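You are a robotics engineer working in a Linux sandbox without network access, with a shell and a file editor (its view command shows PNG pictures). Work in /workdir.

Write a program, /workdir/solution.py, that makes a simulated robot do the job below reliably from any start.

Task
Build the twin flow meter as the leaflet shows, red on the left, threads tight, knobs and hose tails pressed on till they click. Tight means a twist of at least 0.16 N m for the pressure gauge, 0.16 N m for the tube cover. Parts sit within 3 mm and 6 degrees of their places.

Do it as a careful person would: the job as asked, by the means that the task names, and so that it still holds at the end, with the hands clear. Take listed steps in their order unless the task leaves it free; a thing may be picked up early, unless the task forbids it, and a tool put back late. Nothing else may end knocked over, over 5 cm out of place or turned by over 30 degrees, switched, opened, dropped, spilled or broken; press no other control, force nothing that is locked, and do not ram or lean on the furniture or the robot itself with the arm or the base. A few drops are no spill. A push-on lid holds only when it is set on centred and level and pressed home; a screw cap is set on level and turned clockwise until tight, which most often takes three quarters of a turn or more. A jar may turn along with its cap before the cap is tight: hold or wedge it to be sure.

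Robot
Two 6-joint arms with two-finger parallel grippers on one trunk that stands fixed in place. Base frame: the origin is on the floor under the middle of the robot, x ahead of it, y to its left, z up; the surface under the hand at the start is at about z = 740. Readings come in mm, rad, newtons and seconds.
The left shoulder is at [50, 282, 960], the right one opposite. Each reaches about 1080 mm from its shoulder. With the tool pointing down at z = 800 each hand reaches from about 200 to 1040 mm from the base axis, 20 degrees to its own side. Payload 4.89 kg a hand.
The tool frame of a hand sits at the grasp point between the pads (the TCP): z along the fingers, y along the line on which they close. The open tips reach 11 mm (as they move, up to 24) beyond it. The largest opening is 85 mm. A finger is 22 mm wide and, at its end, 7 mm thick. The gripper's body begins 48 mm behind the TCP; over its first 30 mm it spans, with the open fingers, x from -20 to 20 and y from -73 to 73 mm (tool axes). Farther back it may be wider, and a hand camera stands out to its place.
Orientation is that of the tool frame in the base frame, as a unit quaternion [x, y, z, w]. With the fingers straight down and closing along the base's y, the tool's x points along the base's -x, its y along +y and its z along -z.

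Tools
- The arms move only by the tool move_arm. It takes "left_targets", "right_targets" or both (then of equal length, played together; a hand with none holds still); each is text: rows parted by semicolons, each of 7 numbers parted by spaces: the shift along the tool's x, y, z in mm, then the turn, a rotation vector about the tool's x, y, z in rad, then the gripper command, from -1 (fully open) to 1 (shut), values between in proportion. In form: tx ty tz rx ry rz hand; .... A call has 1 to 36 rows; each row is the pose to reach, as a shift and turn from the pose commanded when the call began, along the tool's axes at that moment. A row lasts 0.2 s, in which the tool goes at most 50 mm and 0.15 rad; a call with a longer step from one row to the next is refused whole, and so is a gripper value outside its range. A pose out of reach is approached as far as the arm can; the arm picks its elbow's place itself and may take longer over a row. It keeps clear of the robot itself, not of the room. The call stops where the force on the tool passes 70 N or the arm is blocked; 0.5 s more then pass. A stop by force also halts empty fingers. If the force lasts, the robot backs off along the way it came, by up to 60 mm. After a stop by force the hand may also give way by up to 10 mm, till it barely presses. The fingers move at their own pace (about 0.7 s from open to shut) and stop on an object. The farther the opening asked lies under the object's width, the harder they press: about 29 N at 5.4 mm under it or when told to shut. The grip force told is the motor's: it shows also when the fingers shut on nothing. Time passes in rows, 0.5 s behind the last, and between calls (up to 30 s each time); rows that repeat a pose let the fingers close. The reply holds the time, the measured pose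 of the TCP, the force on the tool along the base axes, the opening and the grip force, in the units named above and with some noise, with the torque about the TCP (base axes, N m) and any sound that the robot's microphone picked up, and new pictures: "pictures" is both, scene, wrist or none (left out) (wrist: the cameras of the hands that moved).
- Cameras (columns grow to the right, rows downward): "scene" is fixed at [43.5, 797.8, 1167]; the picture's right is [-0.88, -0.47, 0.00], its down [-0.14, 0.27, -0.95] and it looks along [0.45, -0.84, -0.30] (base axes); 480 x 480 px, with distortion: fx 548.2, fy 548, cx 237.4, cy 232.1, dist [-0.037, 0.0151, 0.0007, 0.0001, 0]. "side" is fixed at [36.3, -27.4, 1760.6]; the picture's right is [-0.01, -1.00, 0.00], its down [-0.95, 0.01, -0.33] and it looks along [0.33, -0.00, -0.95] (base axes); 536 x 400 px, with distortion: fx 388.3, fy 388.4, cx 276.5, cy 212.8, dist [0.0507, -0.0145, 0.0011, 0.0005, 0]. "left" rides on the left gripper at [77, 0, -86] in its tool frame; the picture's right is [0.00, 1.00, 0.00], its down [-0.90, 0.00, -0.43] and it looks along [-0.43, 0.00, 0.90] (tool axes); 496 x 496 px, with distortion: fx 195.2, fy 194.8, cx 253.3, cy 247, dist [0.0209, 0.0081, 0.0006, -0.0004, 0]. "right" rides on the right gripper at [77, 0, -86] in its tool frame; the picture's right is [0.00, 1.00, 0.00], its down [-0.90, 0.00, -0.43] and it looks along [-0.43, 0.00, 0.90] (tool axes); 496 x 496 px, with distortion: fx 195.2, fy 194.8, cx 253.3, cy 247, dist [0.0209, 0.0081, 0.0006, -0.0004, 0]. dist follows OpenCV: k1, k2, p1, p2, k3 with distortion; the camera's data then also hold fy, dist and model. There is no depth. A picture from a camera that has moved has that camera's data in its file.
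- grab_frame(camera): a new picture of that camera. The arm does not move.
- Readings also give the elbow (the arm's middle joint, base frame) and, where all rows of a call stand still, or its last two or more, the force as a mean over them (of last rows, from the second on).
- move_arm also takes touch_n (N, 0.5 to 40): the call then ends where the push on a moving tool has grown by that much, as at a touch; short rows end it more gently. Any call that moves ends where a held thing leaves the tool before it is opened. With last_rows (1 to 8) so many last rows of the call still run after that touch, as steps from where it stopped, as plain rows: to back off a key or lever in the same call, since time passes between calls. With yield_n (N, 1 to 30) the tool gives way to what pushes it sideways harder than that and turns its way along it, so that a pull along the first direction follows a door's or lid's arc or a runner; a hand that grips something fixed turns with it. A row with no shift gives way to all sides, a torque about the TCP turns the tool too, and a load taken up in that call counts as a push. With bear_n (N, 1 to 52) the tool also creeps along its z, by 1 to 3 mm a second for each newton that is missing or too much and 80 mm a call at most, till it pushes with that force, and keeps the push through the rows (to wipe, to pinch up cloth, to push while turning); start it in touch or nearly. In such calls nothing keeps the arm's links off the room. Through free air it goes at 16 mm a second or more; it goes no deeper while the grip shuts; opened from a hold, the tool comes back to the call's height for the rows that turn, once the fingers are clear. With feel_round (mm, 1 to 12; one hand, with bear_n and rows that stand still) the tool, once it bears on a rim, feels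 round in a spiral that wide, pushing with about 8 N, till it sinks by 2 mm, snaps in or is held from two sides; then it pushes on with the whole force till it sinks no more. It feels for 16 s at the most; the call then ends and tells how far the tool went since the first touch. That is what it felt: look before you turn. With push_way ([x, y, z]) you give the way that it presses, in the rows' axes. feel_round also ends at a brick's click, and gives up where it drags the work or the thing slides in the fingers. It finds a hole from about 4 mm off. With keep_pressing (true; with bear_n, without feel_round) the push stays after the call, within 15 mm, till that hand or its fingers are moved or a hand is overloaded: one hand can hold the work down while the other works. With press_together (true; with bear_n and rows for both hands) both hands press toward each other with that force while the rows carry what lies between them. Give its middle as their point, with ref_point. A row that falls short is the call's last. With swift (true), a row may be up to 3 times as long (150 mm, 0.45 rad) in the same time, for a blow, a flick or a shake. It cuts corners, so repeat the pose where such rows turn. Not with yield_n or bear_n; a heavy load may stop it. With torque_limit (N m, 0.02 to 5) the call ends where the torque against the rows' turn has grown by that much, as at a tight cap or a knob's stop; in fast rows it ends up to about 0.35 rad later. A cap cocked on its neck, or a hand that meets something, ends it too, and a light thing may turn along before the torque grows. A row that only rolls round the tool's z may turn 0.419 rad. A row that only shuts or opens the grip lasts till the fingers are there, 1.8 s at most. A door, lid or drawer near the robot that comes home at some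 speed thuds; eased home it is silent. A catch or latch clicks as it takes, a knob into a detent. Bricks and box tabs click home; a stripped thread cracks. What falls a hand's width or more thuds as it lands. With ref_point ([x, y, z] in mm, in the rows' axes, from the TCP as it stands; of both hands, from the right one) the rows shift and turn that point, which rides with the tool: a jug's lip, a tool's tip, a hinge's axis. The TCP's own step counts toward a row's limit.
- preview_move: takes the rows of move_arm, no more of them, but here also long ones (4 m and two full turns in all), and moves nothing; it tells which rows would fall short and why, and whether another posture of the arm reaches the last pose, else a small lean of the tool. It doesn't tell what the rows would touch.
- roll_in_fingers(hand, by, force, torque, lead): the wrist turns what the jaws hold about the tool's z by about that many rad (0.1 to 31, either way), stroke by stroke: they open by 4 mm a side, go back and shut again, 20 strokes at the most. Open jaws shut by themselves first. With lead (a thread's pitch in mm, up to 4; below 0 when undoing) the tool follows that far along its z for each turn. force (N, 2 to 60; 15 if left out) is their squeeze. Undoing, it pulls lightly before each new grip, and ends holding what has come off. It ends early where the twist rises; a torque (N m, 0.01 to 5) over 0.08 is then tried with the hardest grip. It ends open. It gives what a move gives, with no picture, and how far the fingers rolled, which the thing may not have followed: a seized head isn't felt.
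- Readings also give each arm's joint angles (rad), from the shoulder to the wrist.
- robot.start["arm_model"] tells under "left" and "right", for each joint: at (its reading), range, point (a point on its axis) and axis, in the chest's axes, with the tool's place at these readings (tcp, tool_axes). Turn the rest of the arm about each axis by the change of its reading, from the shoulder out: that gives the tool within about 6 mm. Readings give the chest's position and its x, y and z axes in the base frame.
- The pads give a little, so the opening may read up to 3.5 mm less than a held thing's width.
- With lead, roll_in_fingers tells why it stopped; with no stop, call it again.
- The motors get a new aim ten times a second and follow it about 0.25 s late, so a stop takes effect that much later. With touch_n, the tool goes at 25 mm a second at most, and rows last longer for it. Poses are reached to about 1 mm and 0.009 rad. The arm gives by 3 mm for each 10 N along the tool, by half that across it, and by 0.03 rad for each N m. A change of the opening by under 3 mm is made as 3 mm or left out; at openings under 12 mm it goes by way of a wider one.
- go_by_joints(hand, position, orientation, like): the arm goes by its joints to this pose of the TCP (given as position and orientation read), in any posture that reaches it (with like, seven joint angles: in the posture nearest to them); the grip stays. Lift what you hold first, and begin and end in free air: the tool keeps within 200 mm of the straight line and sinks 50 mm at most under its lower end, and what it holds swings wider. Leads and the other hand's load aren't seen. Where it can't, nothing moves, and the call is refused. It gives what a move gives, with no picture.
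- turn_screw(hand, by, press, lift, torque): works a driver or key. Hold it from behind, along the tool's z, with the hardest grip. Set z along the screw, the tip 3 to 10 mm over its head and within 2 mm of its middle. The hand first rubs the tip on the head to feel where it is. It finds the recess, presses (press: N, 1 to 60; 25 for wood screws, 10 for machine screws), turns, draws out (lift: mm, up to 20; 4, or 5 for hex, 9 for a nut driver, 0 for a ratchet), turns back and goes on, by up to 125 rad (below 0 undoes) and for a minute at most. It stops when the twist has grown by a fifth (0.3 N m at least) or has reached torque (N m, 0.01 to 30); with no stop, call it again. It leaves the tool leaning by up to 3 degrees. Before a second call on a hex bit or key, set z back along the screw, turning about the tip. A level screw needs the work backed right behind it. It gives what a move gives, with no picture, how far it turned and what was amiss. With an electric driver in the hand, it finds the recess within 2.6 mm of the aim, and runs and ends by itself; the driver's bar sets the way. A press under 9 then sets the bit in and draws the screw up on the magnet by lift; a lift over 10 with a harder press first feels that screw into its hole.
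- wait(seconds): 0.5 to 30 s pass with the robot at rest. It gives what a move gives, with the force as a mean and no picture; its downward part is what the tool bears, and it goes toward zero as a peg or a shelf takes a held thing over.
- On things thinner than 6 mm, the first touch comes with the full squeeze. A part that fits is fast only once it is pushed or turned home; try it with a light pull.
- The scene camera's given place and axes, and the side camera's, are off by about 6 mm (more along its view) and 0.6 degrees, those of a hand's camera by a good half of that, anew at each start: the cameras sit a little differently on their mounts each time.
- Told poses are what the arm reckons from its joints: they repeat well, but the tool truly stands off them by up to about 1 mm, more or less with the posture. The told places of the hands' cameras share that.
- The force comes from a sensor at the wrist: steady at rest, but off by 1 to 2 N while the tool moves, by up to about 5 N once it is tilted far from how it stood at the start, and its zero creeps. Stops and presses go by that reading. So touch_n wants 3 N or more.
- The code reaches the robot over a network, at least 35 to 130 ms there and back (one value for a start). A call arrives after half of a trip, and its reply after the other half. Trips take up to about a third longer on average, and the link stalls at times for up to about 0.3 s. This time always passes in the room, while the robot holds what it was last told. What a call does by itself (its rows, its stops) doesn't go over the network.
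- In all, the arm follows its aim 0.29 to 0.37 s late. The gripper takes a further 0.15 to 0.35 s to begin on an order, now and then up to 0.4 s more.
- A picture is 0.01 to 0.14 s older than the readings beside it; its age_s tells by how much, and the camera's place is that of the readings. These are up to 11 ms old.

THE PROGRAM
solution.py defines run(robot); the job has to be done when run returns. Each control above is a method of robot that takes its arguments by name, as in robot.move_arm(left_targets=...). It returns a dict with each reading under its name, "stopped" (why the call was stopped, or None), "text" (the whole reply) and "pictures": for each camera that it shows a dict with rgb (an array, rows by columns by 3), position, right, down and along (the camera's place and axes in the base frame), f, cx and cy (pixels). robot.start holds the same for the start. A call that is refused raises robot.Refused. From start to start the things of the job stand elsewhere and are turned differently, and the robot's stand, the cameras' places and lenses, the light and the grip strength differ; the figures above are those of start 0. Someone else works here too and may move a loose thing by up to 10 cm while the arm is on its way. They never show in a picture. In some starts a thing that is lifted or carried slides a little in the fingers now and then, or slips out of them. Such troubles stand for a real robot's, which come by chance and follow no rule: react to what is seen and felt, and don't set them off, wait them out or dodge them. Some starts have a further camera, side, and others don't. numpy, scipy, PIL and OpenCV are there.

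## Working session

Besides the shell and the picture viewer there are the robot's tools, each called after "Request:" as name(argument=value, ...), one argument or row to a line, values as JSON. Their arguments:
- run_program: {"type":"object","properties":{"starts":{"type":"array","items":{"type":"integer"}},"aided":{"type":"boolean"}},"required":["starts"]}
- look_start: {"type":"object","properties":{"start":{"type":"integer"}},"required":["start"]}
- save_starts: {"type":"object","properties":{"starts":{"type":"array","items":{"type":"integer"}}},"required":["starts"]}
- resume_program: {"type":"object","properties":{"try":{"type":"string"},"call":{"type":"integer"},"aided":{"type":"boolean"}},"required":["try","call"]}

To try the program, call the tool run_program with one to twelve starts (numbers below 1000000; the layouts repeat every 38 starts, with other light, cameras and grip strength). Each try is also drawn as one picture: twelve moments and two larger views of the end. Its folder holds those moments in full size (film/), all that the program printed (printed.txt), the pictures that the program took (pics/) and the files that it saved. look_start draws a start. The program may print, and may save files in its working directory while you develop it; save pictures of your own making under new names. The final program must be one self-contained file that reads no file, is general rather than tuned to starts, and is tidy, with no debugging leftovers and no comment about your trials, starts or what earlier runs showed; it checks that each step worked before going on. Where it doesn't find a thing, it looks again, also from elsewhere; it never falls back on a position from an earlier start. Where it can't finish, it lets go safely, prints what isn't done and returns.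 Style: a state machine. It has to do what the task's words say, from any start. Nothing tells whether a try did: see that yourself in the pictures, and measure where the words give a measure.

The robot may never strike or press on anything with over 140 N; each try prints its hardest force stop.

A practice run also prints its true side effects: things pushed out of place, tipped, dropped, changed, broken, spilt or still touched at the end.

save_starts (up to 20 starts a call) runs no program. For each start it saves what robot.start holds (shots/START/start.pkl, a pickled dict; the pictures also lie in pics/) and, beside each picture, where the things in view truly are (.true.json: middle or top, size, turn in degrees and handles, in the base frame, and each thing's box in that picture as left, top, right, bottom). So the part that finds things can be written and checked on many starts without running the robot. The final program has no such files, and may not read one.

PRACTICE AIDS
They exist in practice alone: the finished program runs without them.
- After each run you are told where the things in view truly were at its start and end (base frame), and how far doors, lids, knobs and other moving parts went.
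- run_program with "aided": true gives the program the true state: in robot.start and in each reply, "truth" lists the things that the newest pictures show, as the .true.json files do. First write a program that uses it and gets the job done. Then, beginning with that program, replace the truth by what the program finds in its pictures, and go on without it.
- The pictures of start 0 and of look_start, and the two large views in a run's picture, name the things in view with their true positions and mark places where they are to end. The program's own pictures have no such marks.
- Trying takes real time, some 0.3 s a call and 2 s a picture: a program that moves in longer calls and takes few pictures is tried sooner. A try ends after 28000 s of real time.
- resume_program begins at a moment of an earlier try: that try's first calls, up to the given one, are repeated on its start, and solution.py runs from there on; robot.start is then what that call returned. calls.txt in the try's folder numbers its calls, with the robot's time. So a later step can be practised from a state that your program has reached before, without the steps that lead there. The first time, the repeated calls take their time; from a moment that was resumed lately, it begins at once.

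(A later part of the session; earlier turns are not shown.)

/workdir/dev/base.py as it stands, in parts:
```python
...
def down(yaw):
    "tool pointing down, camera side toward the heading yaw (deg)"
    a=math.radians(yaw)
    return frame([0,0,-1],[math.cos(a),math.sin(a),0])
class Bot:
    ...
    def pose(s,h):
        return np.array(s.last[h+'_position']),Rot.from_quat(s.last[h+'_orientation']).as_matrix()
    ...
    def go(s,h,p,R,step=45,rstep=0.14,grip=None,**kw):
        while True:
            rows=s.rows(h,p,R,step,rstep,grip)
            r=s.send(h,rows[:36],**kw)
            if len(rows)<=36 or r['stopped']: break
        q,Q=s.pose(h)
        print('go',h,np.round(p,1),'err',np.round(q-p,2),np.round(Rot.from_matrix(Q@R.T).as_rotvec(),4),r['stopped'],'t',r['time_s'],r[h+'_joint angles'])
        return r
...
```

View /tmp/a.png

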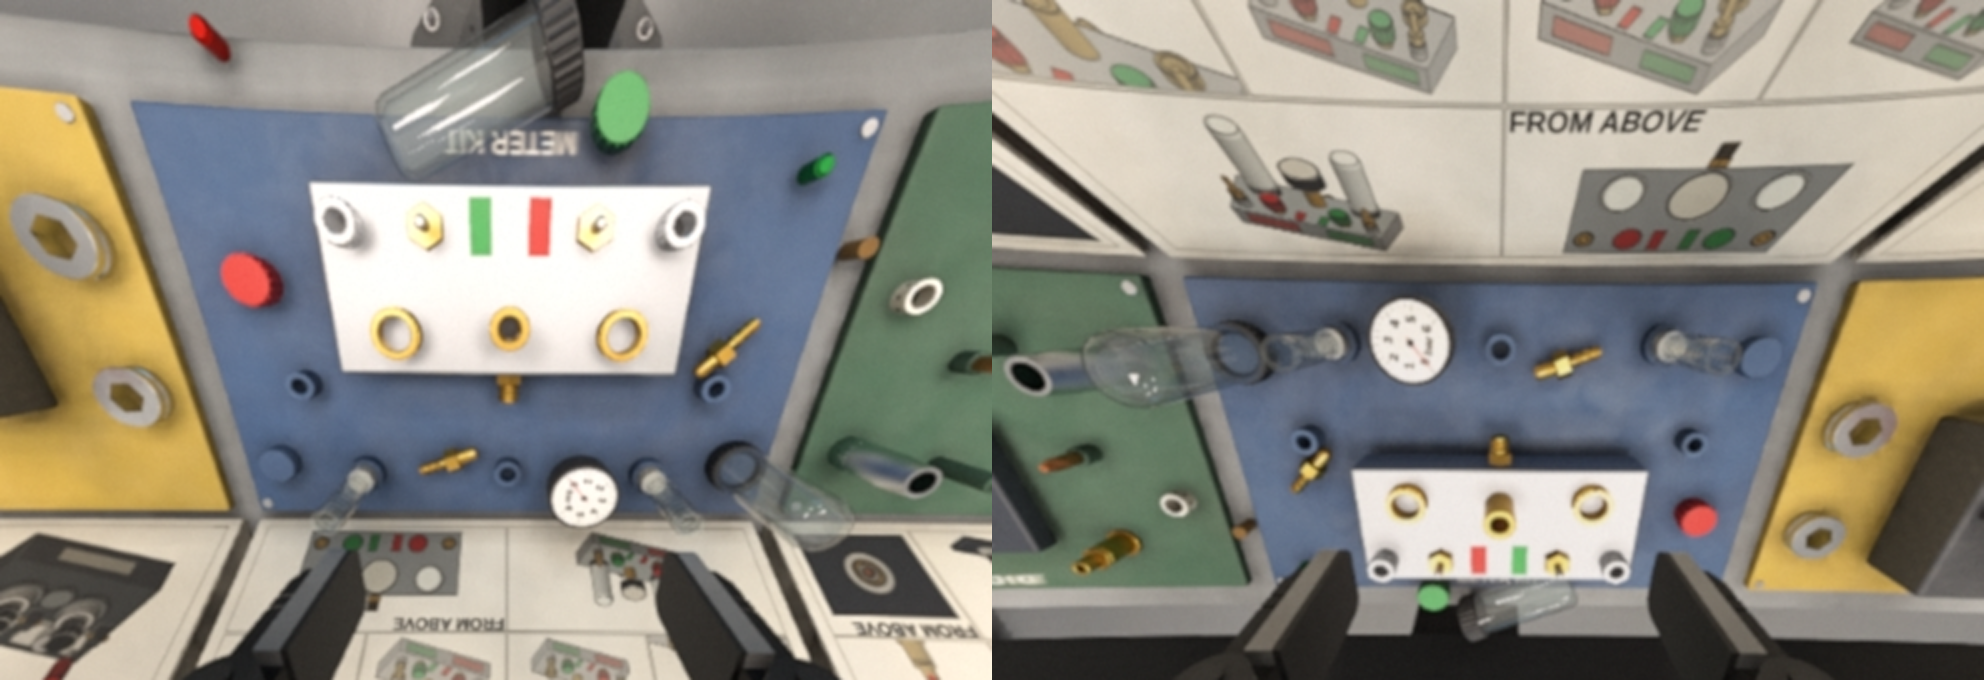

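View /tmp/b.png

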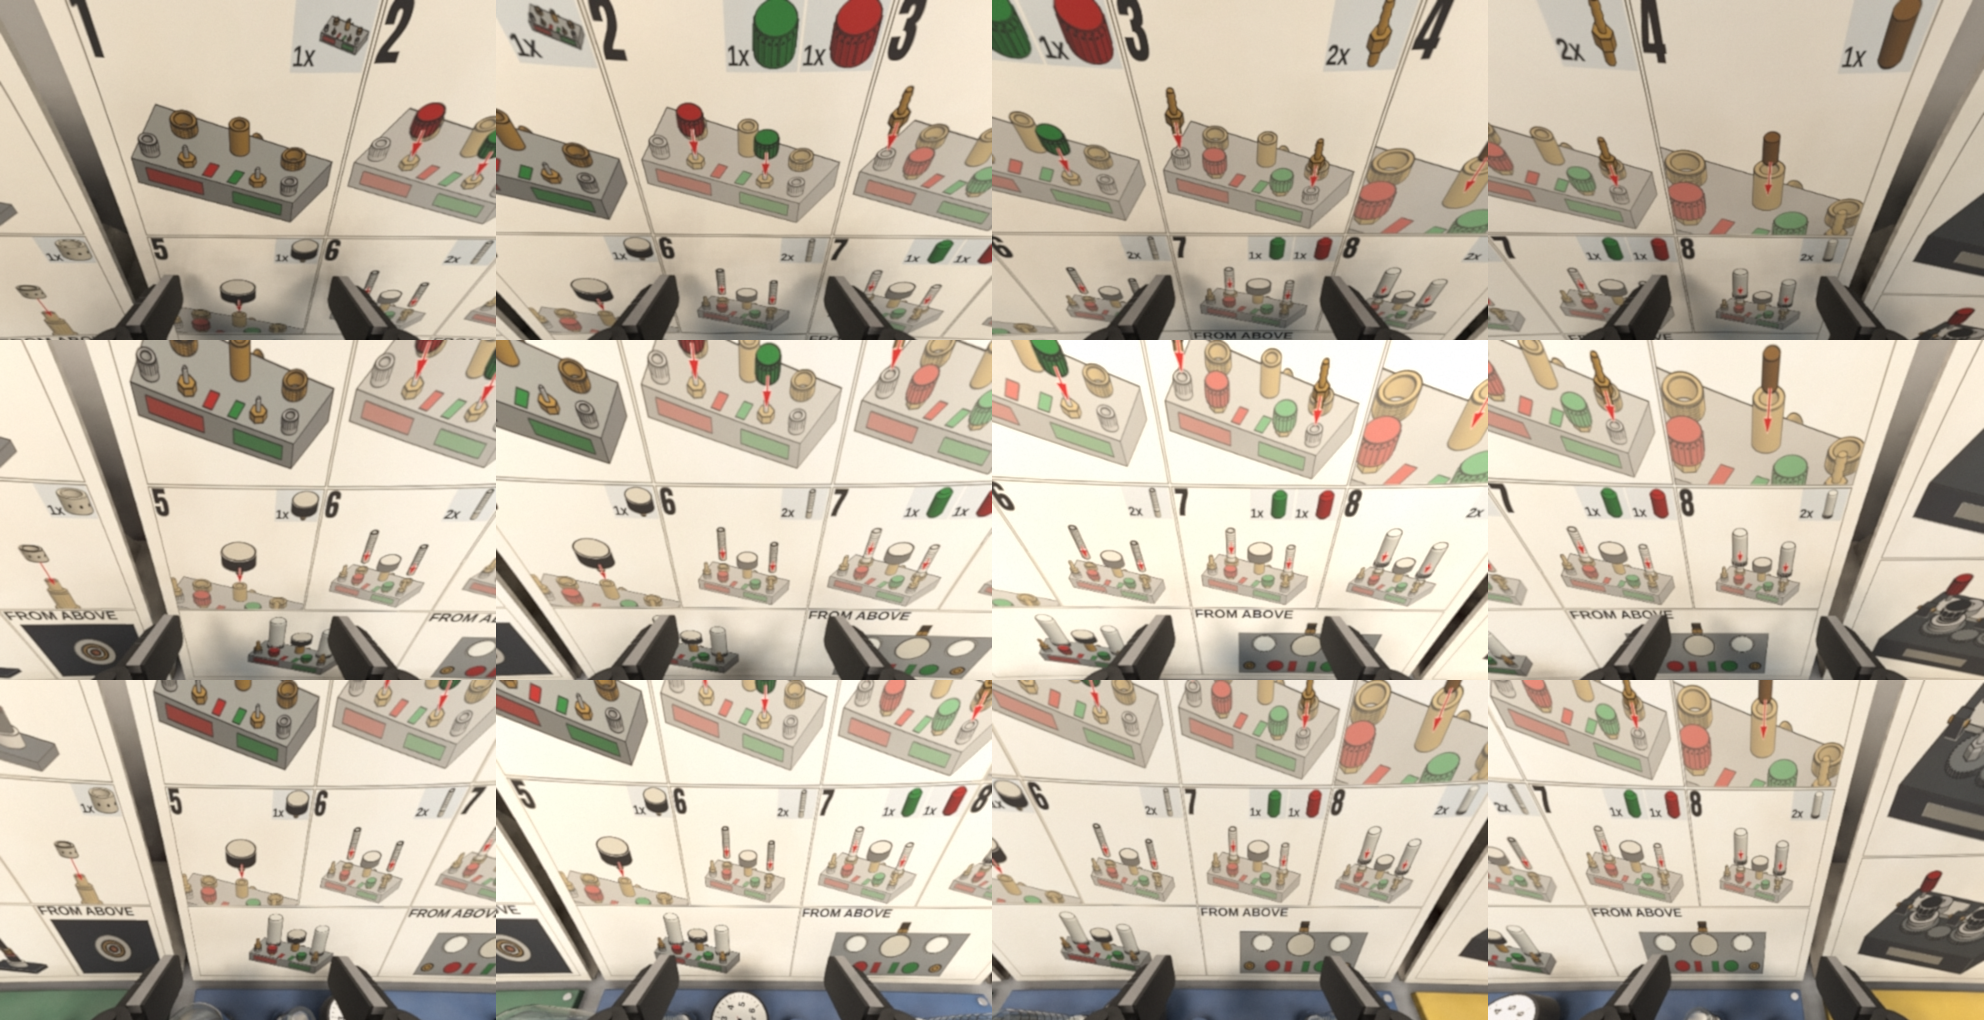

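View /workdir/runs/003_start0/film.png

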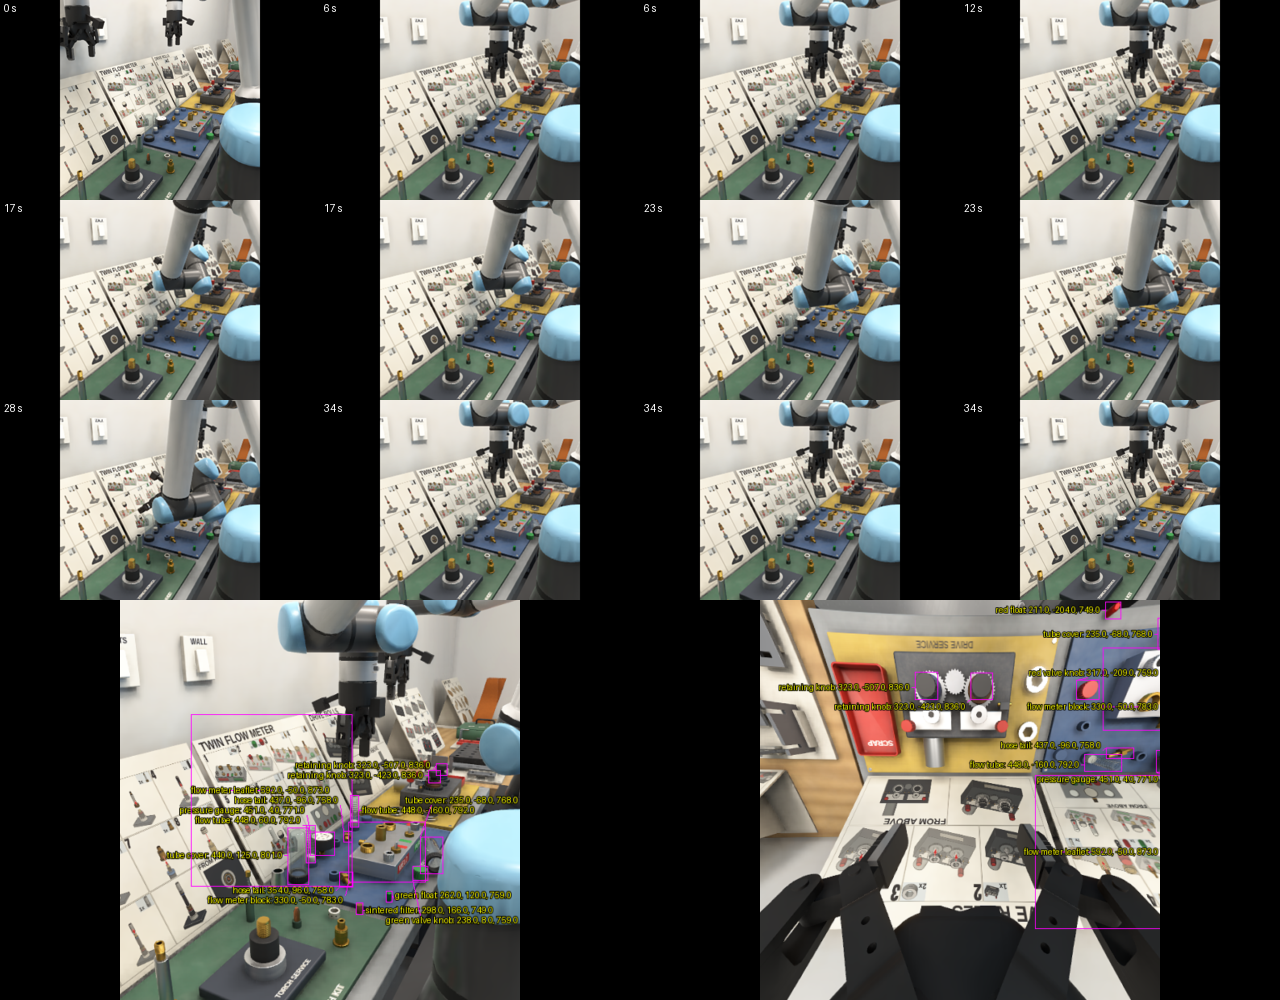

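```bash
cd /workdir
cat >> dev/base.py <<'E'

def shot(b,h,name=''):
    r=b.r.grab_frame(camera=h); b.n+=1
    p,R=b.pose(h)
    d=dict(r['pictures'][h]); d.update(hand=h,p=p,R=R,truth=r.get('truth'),state={k:v for k,v in b.last.items() if k not in('pictures','truth','text')})
    pickle.dump(d,open('shot_%03d_%s%s.pkl'%(b.n,h,name),'wb'))
    return d
def tilted(yaw,tilt,az):
    "tool down with camera toward yaw, then leaned by tilt deg so that the wrist goes toward az"
    a=math.radians(az)
    return Rot.from_rotvec(math.radians(tilt)*np.array([-math.sin(a),math.cos(a),0])).as_matrix()@down(yaw)
E
cat > solution.py <<'E'
import sys,os
sys.path.insert(0,'/workdir/dev')
from base import *
def run(robot):
    b=Bot(robot); B=np.array([330,-50,0.])
    b.go('right',[420,-480,1050],down(180))
    h='left'
    b.go(h,[420,150,1020],down(180))
    def at(p,R):
        b.go(h,p,R); b.last=robot.wait(seconds=0.5); shot(b,h)
    for yaw in (180,135,90,45,0):
        at(B+[0,0,870],down(yaw))
    for yaw in (45,135,225,270):
        at(B+[0,0,920],down(yaw))
    b.go(h,B+[0,0,900],down(180))
    for y in (85,42,0,-42,-85):
        at(B+[10,y,835],down(180))
    for y in (-72,0,72):
        at(B+[60,y,850],down(180))
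    # side views from the front
    for y in (80,0,-80):
        at(B+[-10,y,845],tilted(180,20,180))
    b.go(h,B+[0,0,920],down(180))
    b.go(h,B+[0,0,920],down(90))
    for x in (-25,25):
        at(B+[x,70,840],tilted(90,30,90))
    b.go(h,B+[0,0,950],down(90))
    b.go(h,B+[0,0,950],down(0))
    at(B+[0,0,1000],tilted(0,30,0))
    at(B+[0,150,1000],tilted(0,20,0))
    b.go(h,B+[0,0,1000],down(90))
    b.go(h,B+[0,0,1000],down(180))
    at(B+[0,0,1050],tilted(180,35,0))
    at(B+[0,200,1050],tilted(180,35,0))
E
```

```text
(no output)
```

Request:
run_program(
  starts=[0],
  aided=true,
)

```text
start 0: the program ran to its end; ended at 98 s after 87 calls; force stops 0; side effects: none; picture: runs/004_start0/film.png
truly, at the start (base frame, mm): sintered filter middle [298.0, 166.0, 749.0], turned -59.0 degrees; flow tube middle [448.0, 60.0, 792.0], turned -90.0 degrees; flow tube middle [448.0, -160.0, 792.0], turned -90.0 degrees; green float middle [262.0, 120.0, 759.0], turned -111.0 degrees; pressure gauge middle [451.0, 4.0, 771.0], turned -7.0 degrees; tube cover middle [440.0, 125.0, 801.0], turned -90.0 degrees; red valve knob middle [317.0, -209.0, 759.0], turned -118.0 degrees; hose tail middle [354.0, 96.0, 758.0], turned 136.0 degrees; tube cover middle [235.0, -68.0, 768.0], turned 26.0 degrees; green valve knob middle [238.0, 8.0, 759.0], turned 107.0 degrees; hose tail middle [437.0, -96.0, 758.0], turned -70.0 degrees; room light switch middle [686.0, 270.0, 1148.0], turned to 8.0 degrees (shut -8.0, open 8.0); light wall switch middle [686.0, 70.0, 1148.0], turned to 8.0 degrees (shut -8.0, open 8.0); torch leaflet middle [592.0, 385.0, 873.0], turned -90.0 degrees; wire liner middle [440.0, 280.0, 794.0], turned -90.0 degrees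; flow meter leaflet middle [592.0, -50.0, 873.0], turned -90.0 degrees
truly, at the end (base frame, mm): sintered filter middle [298.0, 166.0, 749.0], turned -59.0 degrees; flow tube middle [448.0, 60.0, 792.0], turned -90.0 degrees; red float middle [211.0, -204.0, 749.0], turned -134.0 degrees; flow tube middle [448.0, -160.0, 792.0], turned -90.0 degrees; green float middle [262.0, 120.0, 759.0], turned -111.0 degrees; pressure gauge middle [451.0, 4.0, 771.0], turned -7.0 degrees; tube cover middle [440.0, 125.0, 801.0], turned -90.0 degrees; red valve knob middle [317.0, -209.0, 759.0], turned -118.0 degrees; hose tail middle [354.0, 96.0, 758.0], turned 136.0 degrees; tube cover middle [235.0, -68.0, 768.0], turned 26.0 degrees; green valve knob middle [238.0, 8.0, 759.0], turned 107.0 degrees; hose tail middle [437.0, -96.0, 758.0], turned -70.0 degrees; retaining knob middle [323.0, -507.0, 836.0], turned -90.0 degrees; retaining knob middle [323.0, -423.0, 836.0], turned -90.0 degrees; burnt drive roll middle [323.0, -507.0, 815.0], turned -90.0 degrees; rusty drive roll middle [323.0, -423.0, 815.0], turned -90.0 degrees
truly, parts that move: room light switch turns from -8 (shut) to 8 (open) degrees: 8 at the start, 8 to 8 on the way, 8 at the end; light wall switch turns from -8 (shut) to 8 (open) degrees: 8 at the start, 8 to 8 on the way, 8 at the end
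71, 0.84]
go left [ 340. -135.  835.] err [ 0.2 -0.5 -0.3] [ 0.006 -0.006  0.002] None t 48.9 [0.89, 0.513, 0.0, 1.759, 2.272, 1.58, 0.89]
go left [ 390. -122.  850.] err [0.  0.3 0.3] [-0.002  0.004  0.   ] None t 51.4 [0.81, 0.513, 0.0, 1.71, 2.224, 1.567, 0.81]
go left [390. -50. 850.] err [0.2 0.2 0.4] [-0.006  0.002  0.   ] None t 53.8 [0.721, 0.396, 0.0, 1.899, 2.297, 1.567, 0.721]
go left [390.  22. 850.] err [-0.9 -0.1 -0.2] [-0.    -0.002  0.   ] None t 56.2 [0.618, 0.288, 0.0, 2.065, 2.353, 1.571, 0.618]
go left [320.  30. 845.] err [0.6 0.2 0.3] [-0.0043 -0.0006  0.0013] None t 58.9 [0.824, 0.218, 0.0, 2.337, 2.801, 1.822, 0.792]
go left [320. -50. 845.] err [ 0.2  0.2 -0.3] [ 0.002  -0.0006  0.0003] None t 61.5 [0.941, 0.347, 0.0, 2.128, 2.684, 1.852, 0.911]
go left [ 320. -130.  845.] err [-0.2 -0.2  0.2] [ 0.0056 -0.0006  0.003 ] None t 63.9 [1.026, 0.475, 0.0, 1.902, 2.559, 1.871, 1.002]
go left [330. -50. 920.] err [-0.1  0.5 -0.9] [-0.01  -0.002  0.002] None t 66.6 [0.796, 0.223, 0.0, 1.927, 2.157, 1.564, 0.798]
go left [330. -50. 920.] err [0.4 0.2 0. ] [ 0.0042  0.0071 -0.0014] None t 69.7 [0.798, 0.23, 0.0, 1.909, 2.131, 1.569, -0.775]
go left [305.  20. 840.] err [ 0.2 -0.1  0.2] [-0.0013 -0.0028 -0.0051] None t 71.3 [0.48, 0.19, 0.0, 2.505, 2.957, 1.108, -1.035]
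go left [355.  20. 840.] err [-0.1 -0.1  0.2] [-0.0013 -0.0006  0.0031] None t 73.8 [0.421, 0.241, 0.0, 2.412, 2.889, 1.096, -1.089]
go left [330. -50. 950.] err [-0.1 -0.9 -0.5] [ 0.0085  0.0028 -0.0028] None t 76.6 [0.803, 0.195, 0.0, 1.866, 2.054, 1.576, -0.77]
go left [330. -50. 950.] err [-0.4  0.1 -0.1] [ 0.004 -0.004  0.004] None t 79.8 [0.803, 0.188, 0.0, 1.874, 2.065, 1.576, -2.337]
go left [ 330.  -50. 1000.] err [0.5 0.  0. ] [-0.0044 -0.0016 -0.0009] None t 81.4 [0.654, 0.309, 0.0, 1.555, 1.44, 1.258, -2.557]
go left [ 330.  100. 1000.] err [ 0.8  0.5 -0.4] [-0.0079  0.0029  0.0014] None t 84.2 [0.445, -0.021, 0.0, 1.922, 1.583, 1.414, -2.721]
go left [ 330.  -50. 1000.] err [-1.  -0.2 -0.7] [ 0.0028 -0.     -0.0028] None t 88.7 [0.801, 0.14, 0.0, 1.796, 1.934, 1.573, -0.771]
go left [ 330.  -50. 1000.] err [ 0.5  0.  -0.1] [ 0.002 -0.     0.   ] None t 91.9 [0.799, 0.14, 0.0, 1.792, 1.93, 1.573, 0.799]
go left [ 330.  -50. 1050.] err [0.1 0.  0.9] [-0.0031 -0.0053 -0.0032] None t 93.9 [0.639, 0.319, 0.0, 1.417, 1.23, 1.223, 0.545]
go left [ 330.  150. 1050.] err [-1.2  0.   0.1] [-0.0039  0.0004  0.0075] None t 96.9 [0.304, 0.005, 0.0, 1.773, 1.192, 1.391, 0.257]
```

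```bash
cd /workdir && cat > dev/vw.py <<'E'
import pickle,glob,cv2,numpy as np,sys
def load(run,pat='shot_*'):
    return [pickle.load(open(f,'rb')) for f in sorted(glob.glob(f'/workdir/runs/{run}/{pat}.pkl'))]
def sheet(ims,cols,out,lab=True):
    ims=[np.ascontiguousarray(i) for i in ims]
    H=max(i.shape[0] for i in ims); W=max(i.shape[1] for i in ims)
    ims=[cv2.copyMakeBorder(i,0,H-i.shape[0],0,W-i.shape[1],cv2.BORDER_CONSTANT) for i in ims]
    if lab:
        for k,i in enumerate(ims): cv2.putText(i,str(k if lab is True else lab[k]),(3,14),0,0.5,(255,0,255),1)
    while len(ims)%cols: ims.append(ims[0]*0)
    cv2.imwrite(out,np.vstack([np.hstack(ims[i:i+cols]) for i in range(0,len(ims),cols)])[:,:,::-1])
E
cd dev; ls -la --time-style=full-iso ../runs/004_start0 | awk '{print $7,$9}' | head -40; python3 -c "
from vw import *
S=load('004_start0')
sheet([S[i]['rgb'][:340] for i in (0,2,4,9,10,11,14,17,18,20,21,23,24,25,26)],4,'/tmp/a.png')
"
```

```text
 
09:19:01.069670010 .
09:15:49.629678188 ..
00:00:00.000000000 calls.txt
09:19:01.053670011 film
00:00:00.000000000 film.png
09:18:47.496766554 pics
09:18:43.653670754 printed.txt
09:15:58.800688902 shot_001_left.pkl
09:16:03.555028641 shot_002_left.pkl
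09:16:09.217872737 shot_003_left.pkl
09:16:15.037889129 shot_004_left.pkl
09:16:20.712607782 shot_005_left.pkl
09:16:25.196869159 shot_006_left.pkl
09:16:32.813676344 shot_007_left.pkl
09:16:40.807169436 shot_008_left.pkl
09:16:45.809675788 shot_009_left.pkl
09:16:55.848316333 shot_010_left.pkl
09:17:00.472692707 shot_011_left.pkl
09:17:05.864044669 shot_012_left.pkl
09:17:09.969207077 shot_013_left.pkl
09:17:14.688097015 shot_014_left.pkl
09:17:19.587622042 shot_015_left.pkl
09:17:24.204733800 shot_016_left.pkl
09:17:29.750441071 shot_017_left.pkl
09:17:34.545785922 shot_018_left.pkl
09:17:40.449839375 shot_019_left.pkl
09:17:44.847337875 shot_020_left.pkl
09:17:58.813566238 shot_021_left.pkl
09:18:04.280659081 shot_022_left.pkl
09:18:17.599288597 shot_023_left.pkl
09:18:23.924918594 shot_024_left.pkl
09:18:40.686042838 shot_025_left.pkl
09:18:47.508931021 shot_026_left.pkl
09:15:49.636625446 solution.pyTraceback (most recent call last):
  File "<string>", line 4, in <module>
    sheet([S[i]['rgb'][:340] for i in (0,2,4,9,10,11,14,17,18,20,21,23,24,25,26)],4,'/tmp/a.png')
           ~^^^
IndexError: list index out of range
```

View /tmp/a.png

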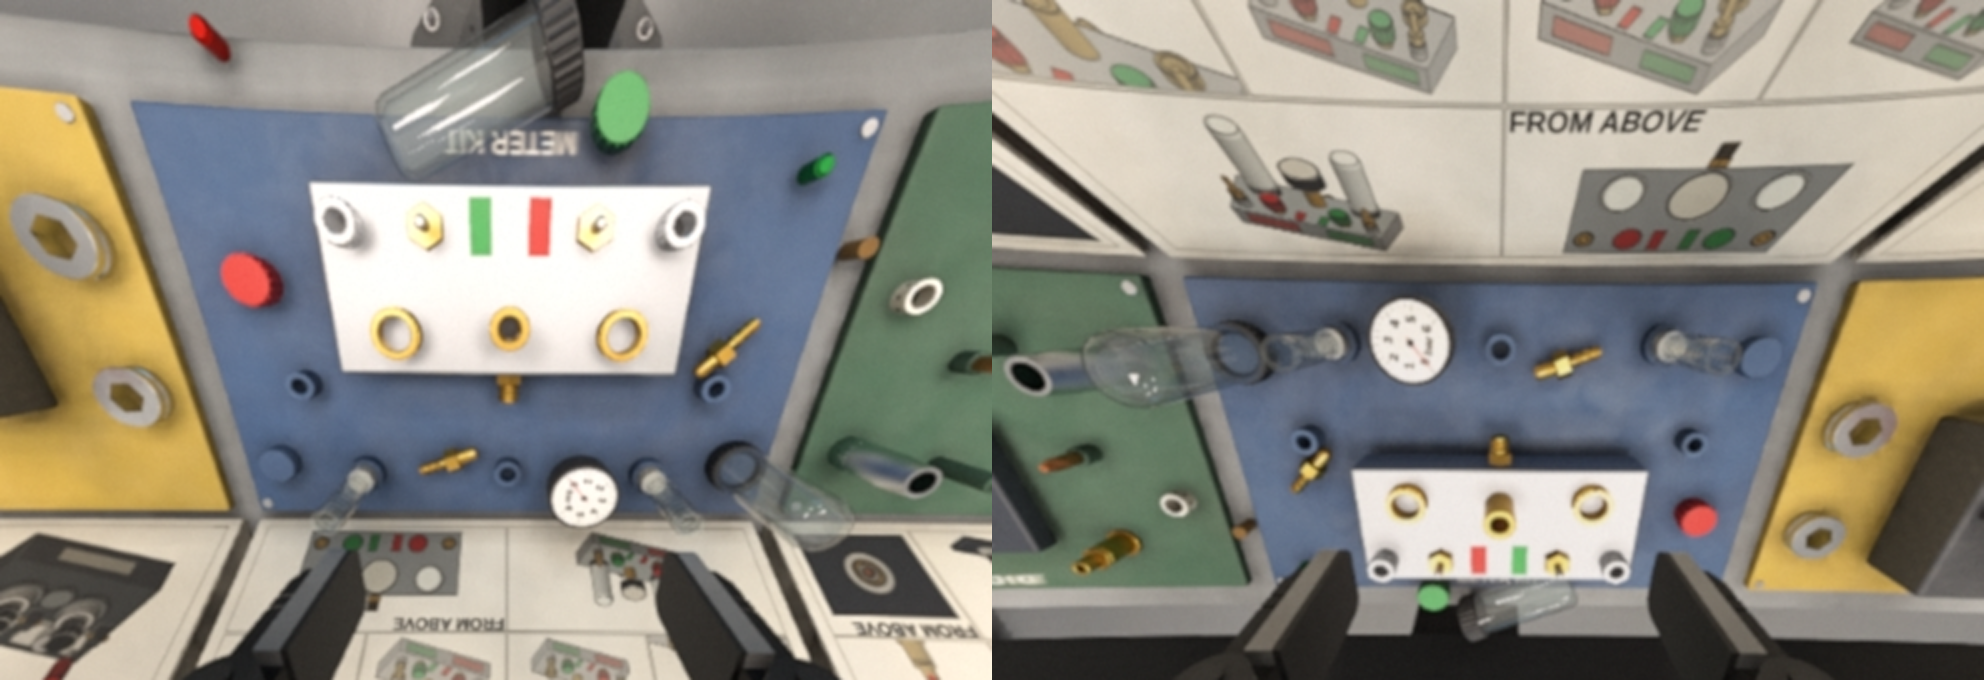

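```bash
cd /workdir/dev; python3 -c "
from vw import *
S=load('004_start0')
I=(0,2,4,9,10,11,14,17,18,20,21,22,23,24,25,16)
sheet([S[i]['rgb'][:340] for i in I],4,'/tmp/a.png',I)
"
```

```text
(no output)
```

View /tmp/a.png

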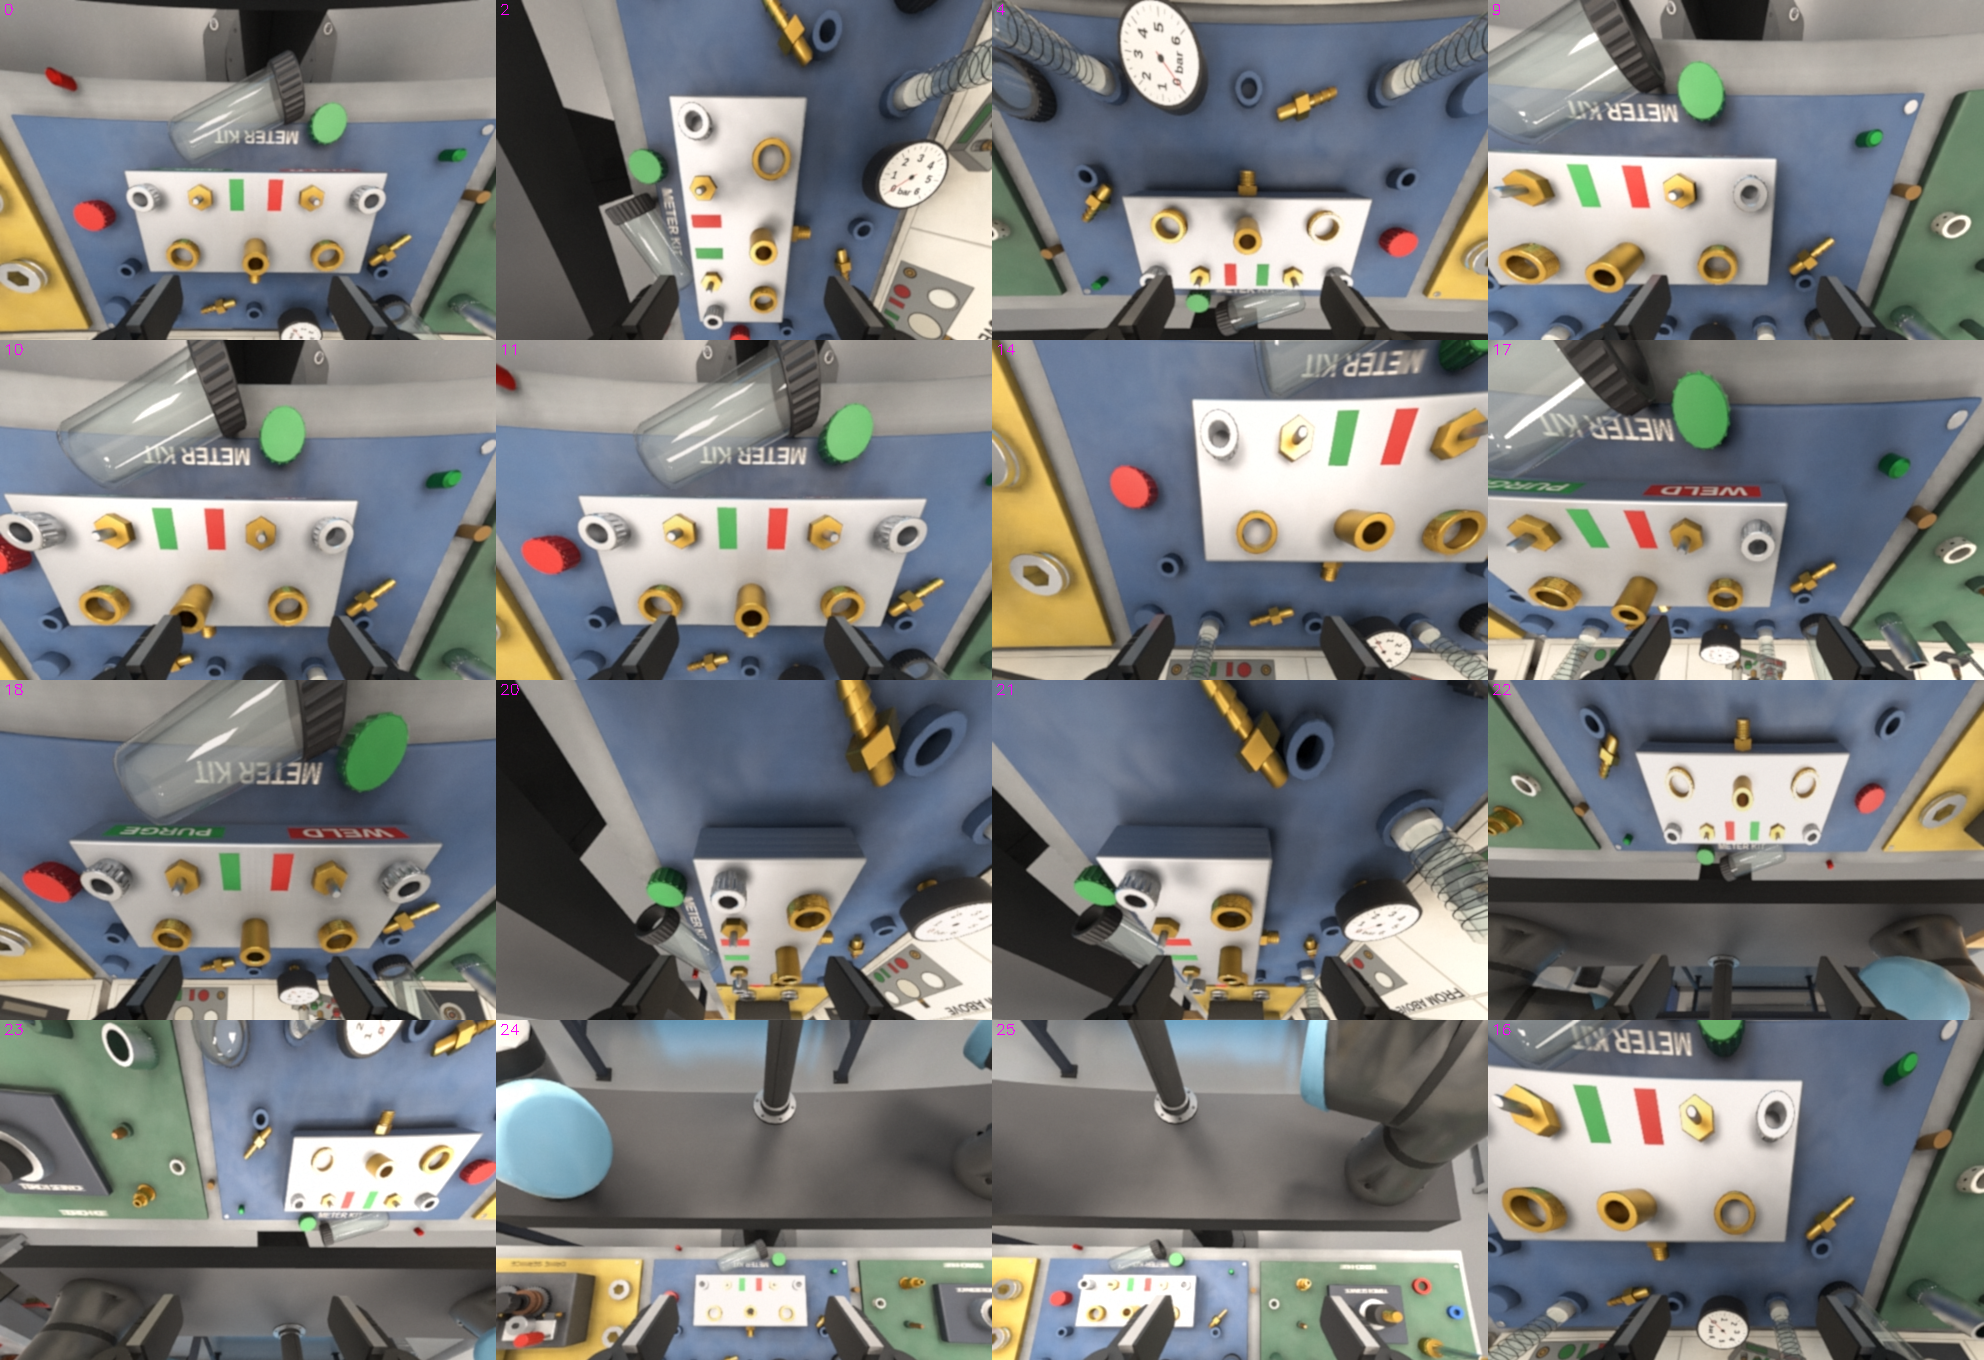

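```bash
cd /workdir/dev; cat > geo.py <<'E'
import numpy as np,cv2
from scipy.spatial.transform import Rotation as Rot
from scipy import ndimage as ndi
class Cam:
    def __init__(s,d,corr=np.zeros(6)):
        s.d=d; s.rgb=d['rgb']; s.img=d['rgb'].astype(np.float32)
        s.K=(d['f'],d['fy'],d['cx'],d['cy']); s.dist=np.array(d['dist'])
        A=np.column_stack([d['right'],d['down'],d['along']]); u,_,v=np.linalg.svd(A); s.A0=u@v; s.c0=np.array(d['position'],float)
        s.set(corr)
    def set(s,corr):
        s.c=s.c0+s.A0@corr[:3]; s.A=s.A0@Rot.from_rotvec(corr[3:]*0.01).as_matrix()
    def proj(s,P):
        q=(np.asarray(P,float)-s.c)@s.A; z=np.maximum(q[...,2],1e-3); x=q[...,0]/z; y=q[...,1]/z
        r2=np.minimum(x*x+y*y,6); k1,k2,p1,p2,k3=s.dist; g=1+r2*(k1+k2*r2)
        return np.stack([s.K[0]*(x*g+2*p1*x*y+p2*(r2+2*x*x))+s.K[2],s.K[1]*(y*g+p1*(r2+2*y*y)+2*p2*x*y)+s.K[3]],-1)
    def ray(s,uv):
        K=np.array([[s.K[0],0,s.K[2]],[0,s.K[1],s.K[3]],[0,0,1]])
        n=cv2.undistortPointsIter(np.asarray(uv,float).reshape(-1,1,2),K,s.dist,None,None,(3,30,1e-9)).reshape(-1,2)
        r=np.c_[n,np.ones(len(n))]@s.A.T
        return r/np.linalg.norm(r,axis=1)[:,None]
    def warp(s,P,interp=cv2.INTER_CUBIC):
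        uv=s.proj(P).astype(np.float32); return cv2.remap(s.rgb,uv[...,0],uv[...,1],interp)
    def plane(s,o,ex,ey,w,h,res):
        a=(np.arange(int(w/res))+.5)*res-w/2; b=(np.arange(int(h/res))+.5)*res-h/2
        return s.warp(np.asarray(o,float)+a[None,:,None]*np.asarray(ex,float)+b[:,None,None]*np.asarray(ey,float))
    def top(s,o,w,h,res): return s.plane(o,[0,-1,0],[-1,0,0],w,h,res)
def grid(im,res,step=10):
    im=im.copy(); H,W=im.shape[:2]
    for k in range(-60,61):
        x=int(round(W/2+k*step/res-.5)); y=int(round(H/2+k*step/res-.5)); c=(0,255,255) if k else (255,0,255)
        if 0<=x<W: im[::4,x]=c
        if 0<=y<H: im[y,::4]=c
    return im
E
python3 -c "
from vw import *
from geo import *
S=load('004_start0')
sheet([grid(Cam(S[i]).top([330,-50,784],240,130,0.3),0.3) for i in (0,4)],2,'/tmp/a.png')
d=S[0]; print(d['R'].T@(d['position']-d['p']), d['R'].T@np.column_stack([d['right'],d['down'],d['along']]))
d=S[7]; print(d['R'].T@(d['position']-d['p']), d['R'].T@np.column_stack([d['right'],d['down'],d['along']]))
print([t for t in S[0]['truth'] if 'block' in t['name']])
"
```

```text
[ 76.7  -0.6 -85.5] [[ 2.000e-04 -9.030e-01 -4.296e-01]
 [ 1.000e+00  8.000e-04 -1.300e-03]
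 [ 1.600e-03 -4.296e-01  9.030e-01]]
[ 7.73740939e+01 -3.92815452e-02 -8.54571709e+01] [[-1.04854612e-03 -9.03246927e-01 -4.29116689e-01]
 [ 9.99992917e-01 -9.22430707e-04 -6.06250169e-04]
 [ 1.62285123e-04 -4.29071263e-01  9.03208099e-01]]
[{'name': 'flow meter block', 'centre': [330.0, -50.0, 783.0], 'size': [210.0, 115.0, 66.0], 'yaw': -90.0, 'tilt': 0, 'foot_top_z': [750.0, 816.0]}]
```

View /tmp/a.png

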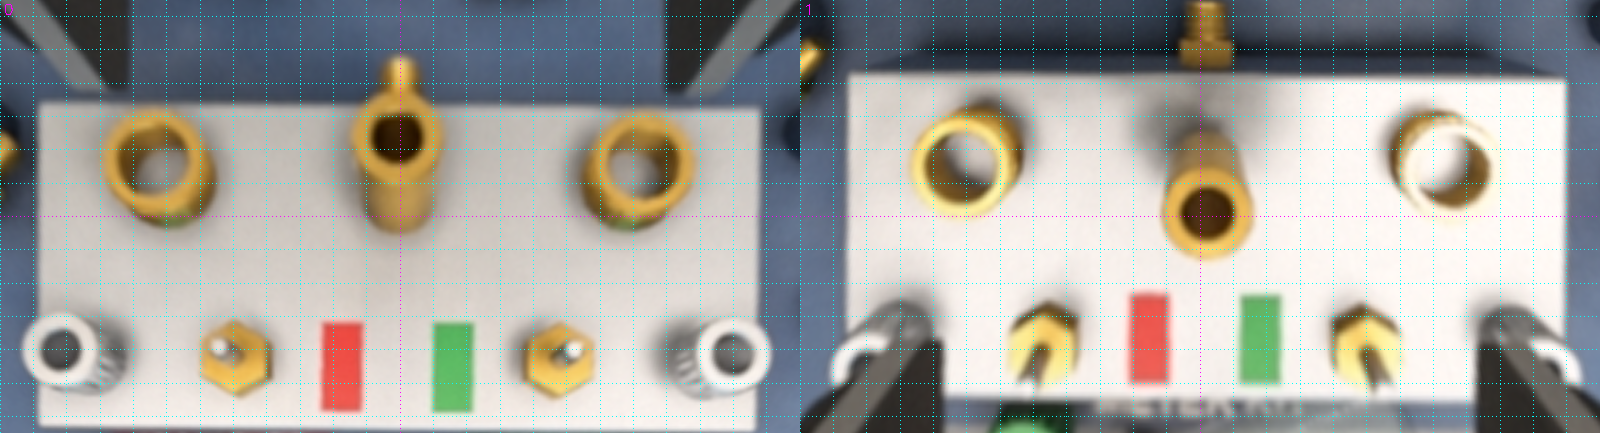

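```bash
cd /workdir/dev; cat >> geo.py <<'E'

def edges(cam,P,T,reach,n=None):
    "for points P with tangents T: image normal, measured edge point, strength"
    uv=cam.proj(P); t=cam.proj(P+0.1*T)-uv; t/=np.linalg.norm(t,axis=1)[:,None]+1e-9
    nrm=np.c_[-t[:,1],t[:,0]]
    s=np.arange(-reach-1,reach+1.01,0.5)
    acc=0
    for o in (-1,0,1):
        q=(uv[:,None]+s[None,:,None]*nrm[:,None]+o*t[:,None]).astype(np.float32)
        acc=acc+cv2.remap(cam.img,q[...,0],q[...,1],cv2.INTER_CUBIC)/3
    g=np.linalg.norm(acc[:,2:]-acc[:,:-2],axis=2); s=s[1:-1]
    k=np.argmax(g[:,1:-1],1)+1; i=np.arange(len(k))
    a,b,c=g[i,k-1],g[i,k],g[i,k+1]
    off=s[k]+0.5*np.clip(0.5*(a-c)/np.minimum(a-2*b+c,-1e-6),-1,1)
    H,W=cam.rgb.shape[:2]
    ok=(b>=a)&(b>=c)&(b>8)&(uv[:,0]>6)&(uv[:,0]<W-6)&(uv[:,1]>6)&(uv[:,1]<270)&((P-cam.c)@cam.A[:,2]>20)
    return nrm,uv+off[:,None]*nrm,ok
E
cat > ba.py <<'E'
from vw import *
from geo import *
from scipy.optimize import least_squares
S=load('004_start0')
E=np.array([np.r_[d['R'].T@(d['position']-d['p']),Rot.from_matrix(d['R'].T@np.column_stack([d['right'],d['down'],d['along']])).as_rotvec()] for d in S]); print(E.mean(0),E.std(0))
S=S[:23]
cams=[Cam(d) for d in S]
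G=dict(bx=330,by=-50,bz=786,yaw=0,L=105,x0=-57,x1=37.5,px0=-52,px1=-26,py0=10,py1=22)
names=list(G)
def seg(a,b,n):
    a=np.array(a,float);b=np.array(b,float);t=np.linspace(.15,.85,n)[:,None]
    return a+(b-a)*t,np.tile((b-a)/np.linalg.norm(b-a),(n,1))
def rect(x0,x1,y0,y1,n,m):
    return [seg([x0,y0,0],[x1,y0,0],n),seg([x0,y1,0],[x1,y1,0],n),seg([x0,y0,0],[x0,y1,0],m),seg([x1,y0,0],[x1,y1,0],m)]
def model(v):
    g=dict(zip(names,v))
    L=rect(g['x0'],g['x0']+g['x1']+57,-g['L'],g['L'],10,20)+rect(g['px0'],g['px1'],g['py0'],g['py1'],8,4)+rect(g['px0'],g['px1'],-g['py0'],-g['py1'],8,4)
    R=Rot.from_rotvec([0,0,g['yaw']*.01]).as_matrix()
    return np.vstack([l[0] for l in L])@R.T+[330,g['by'],g['bz']],np.vstack([l[1] for l in L])@R.T
x=np.r_[np.zeros(6),list(G.values()),np.zeros(3*len(cams))]
n=6+len(G)
def setc(x):
    for i,c in enumerate(cams):
        c.set(x[:6]); c.c=c.c+x[n+3*i:n+3*i+3]
for reach in (8,6,4,3,2,2):
    setc(x); P,T=model(x[6:n]); M=[edges(c,P,T,reach) for c in cams]
    def f(x):
        setc(x); P,T=model(x[6:n])
        return np.concatenate([(((c.proj(P)-m[1])*m[0]).sum(1))[m[2]] for c,m in zip(cams,M)]+[x[n:]*(1 if reach<4 else 10)])
    r=least_squares(f,x,loss='cauchy',f_scale=max(.3,reach/6),max_nfev=15); x=r.x
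    print(reach,np.median(abs(r.fun)),x[:6].round(2),dict(zip(names,x[6:n].round(2).tolist())))
print(x[n:].reshape(-1,3).round(2))
pickle.dump(x,open('ba0.pkl','wb'))
E
python3 ba.py
```

```text
[ 76.92017349  -0.27076758 -85.52938518  -0.34804634  -0.34928532
   1.54232826] [0.3488182  0.38208469 0.22147204 0.00154805 0.00112285 0.00104662]
8 0.26425727989305736 [-1.7   3.02  5.46 -0.84  0.38 -0.52] {'bx': 327.97, 'by': -50.61, 'bz': 786.86, 'yaw': -0.15, 'L': 104.13, 'x0': -57.1, 'x1': 36.51, 'px0': -52.6, 'px1': -26.89, 'py0': 10.15, 'py1': 21.88}
6 0.19013679055867086 [-1.83  3.73  7.91 -0.09  0.44 -0.72] {'bx': 327.97, 'by': -50.66, 'bz': 784.83, 'yaw': 0.02, 'L': 104.14, 'x0': -57.26, 'x1': 36.61, 'px0': -52.56, 'px1': -26.73, 'py0': 10.15, 'py1': 21.91}
4 0.16432997357601004 [-1.74  3.67  8.73  0.12  0.36 -0.68] {'bx': 328.62, 'by': -50.67, 'bz': 783.94, 'yaw': -0.04, 'L': 104.1, 'x0': -57.32, 'x1': 36.57, 'px0': -52.46, 'px1': -26.72, 'py0': 10.14, 'py1': 21.91}
3 0.13405994137479346 [-1.59  3.98  9.01  0.35  0.29 -0.6 ] {'bx': 323.58, 'by': -50.66, 'bz': 783.56, 'yaw': -0.13, 'L': 104.18, 'x0': -57.28, 'x1': 36.55, 'px0': -52.38, 'px1': -26.69, 'py0': 10.15, 'py1': 21.92}
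2 0.12260334956863192 [-1.61  3.96  8.98  0.35  0.28 -0.61] {'bx': 185383.84, 'by': -50.67, 'bz': 783.5, 'yaw': -0.13, 'L': 104.21, 'x0': -57.32, 'x1': 36.59, 'px0': -52.39, 'px1': -26.73, 'py0': 10.16, 'py1': 21.92}
2 0.12081405810878384 [-1.58  3.95  8.98  0.34  0.26 -0.58] {'bx': 2142315498.13, 'by': -50.67, 'bz': 783.5, 'yaw': -0.15, 'L': 104.2, 'x0': -57.33, 'x1': 36.6, 'px0': -52.4, 'px1': -26.73, 'py0': 10.16, 'py1': 21.92}
[[ 0.08  0.13 -0.02]
 [ 0.29 -0.02 -0.45]
 [ 0.11  0.09  0.15]
 [ 0.38  0.15  0.44]
 [-0.06  0.07  0.57]
 [-0.22  0.01  0.18]
 [ 0.41 -0.14 -0.08]
 [ 0.13  0.36  0.07]
 [-0.34  0.12  0.16]
 [-0.01 -0.3  -1.03]
 [ 0.14  0.05 -0.11]
 [-0.22 -0.04  0.09]
 [-0.27 -0.02 -0.07]
 [-0.2   0.07 -0.52]
 [-0.14 -0.39  0.22]
 [ 0.01 -0.1   0.47]
 [ 0.03  0.43  0.36]
 [ 0.06 -0.04 -0.85]
 [-0.01 -0.22 -0.11]
 [-5.3   0.03 -0.6 ]
 [ 0.08  0.03 -0.62]
 [-0.16 -0.44 -1.16]
 [ 0.03 -0.03 -0.09]]
```

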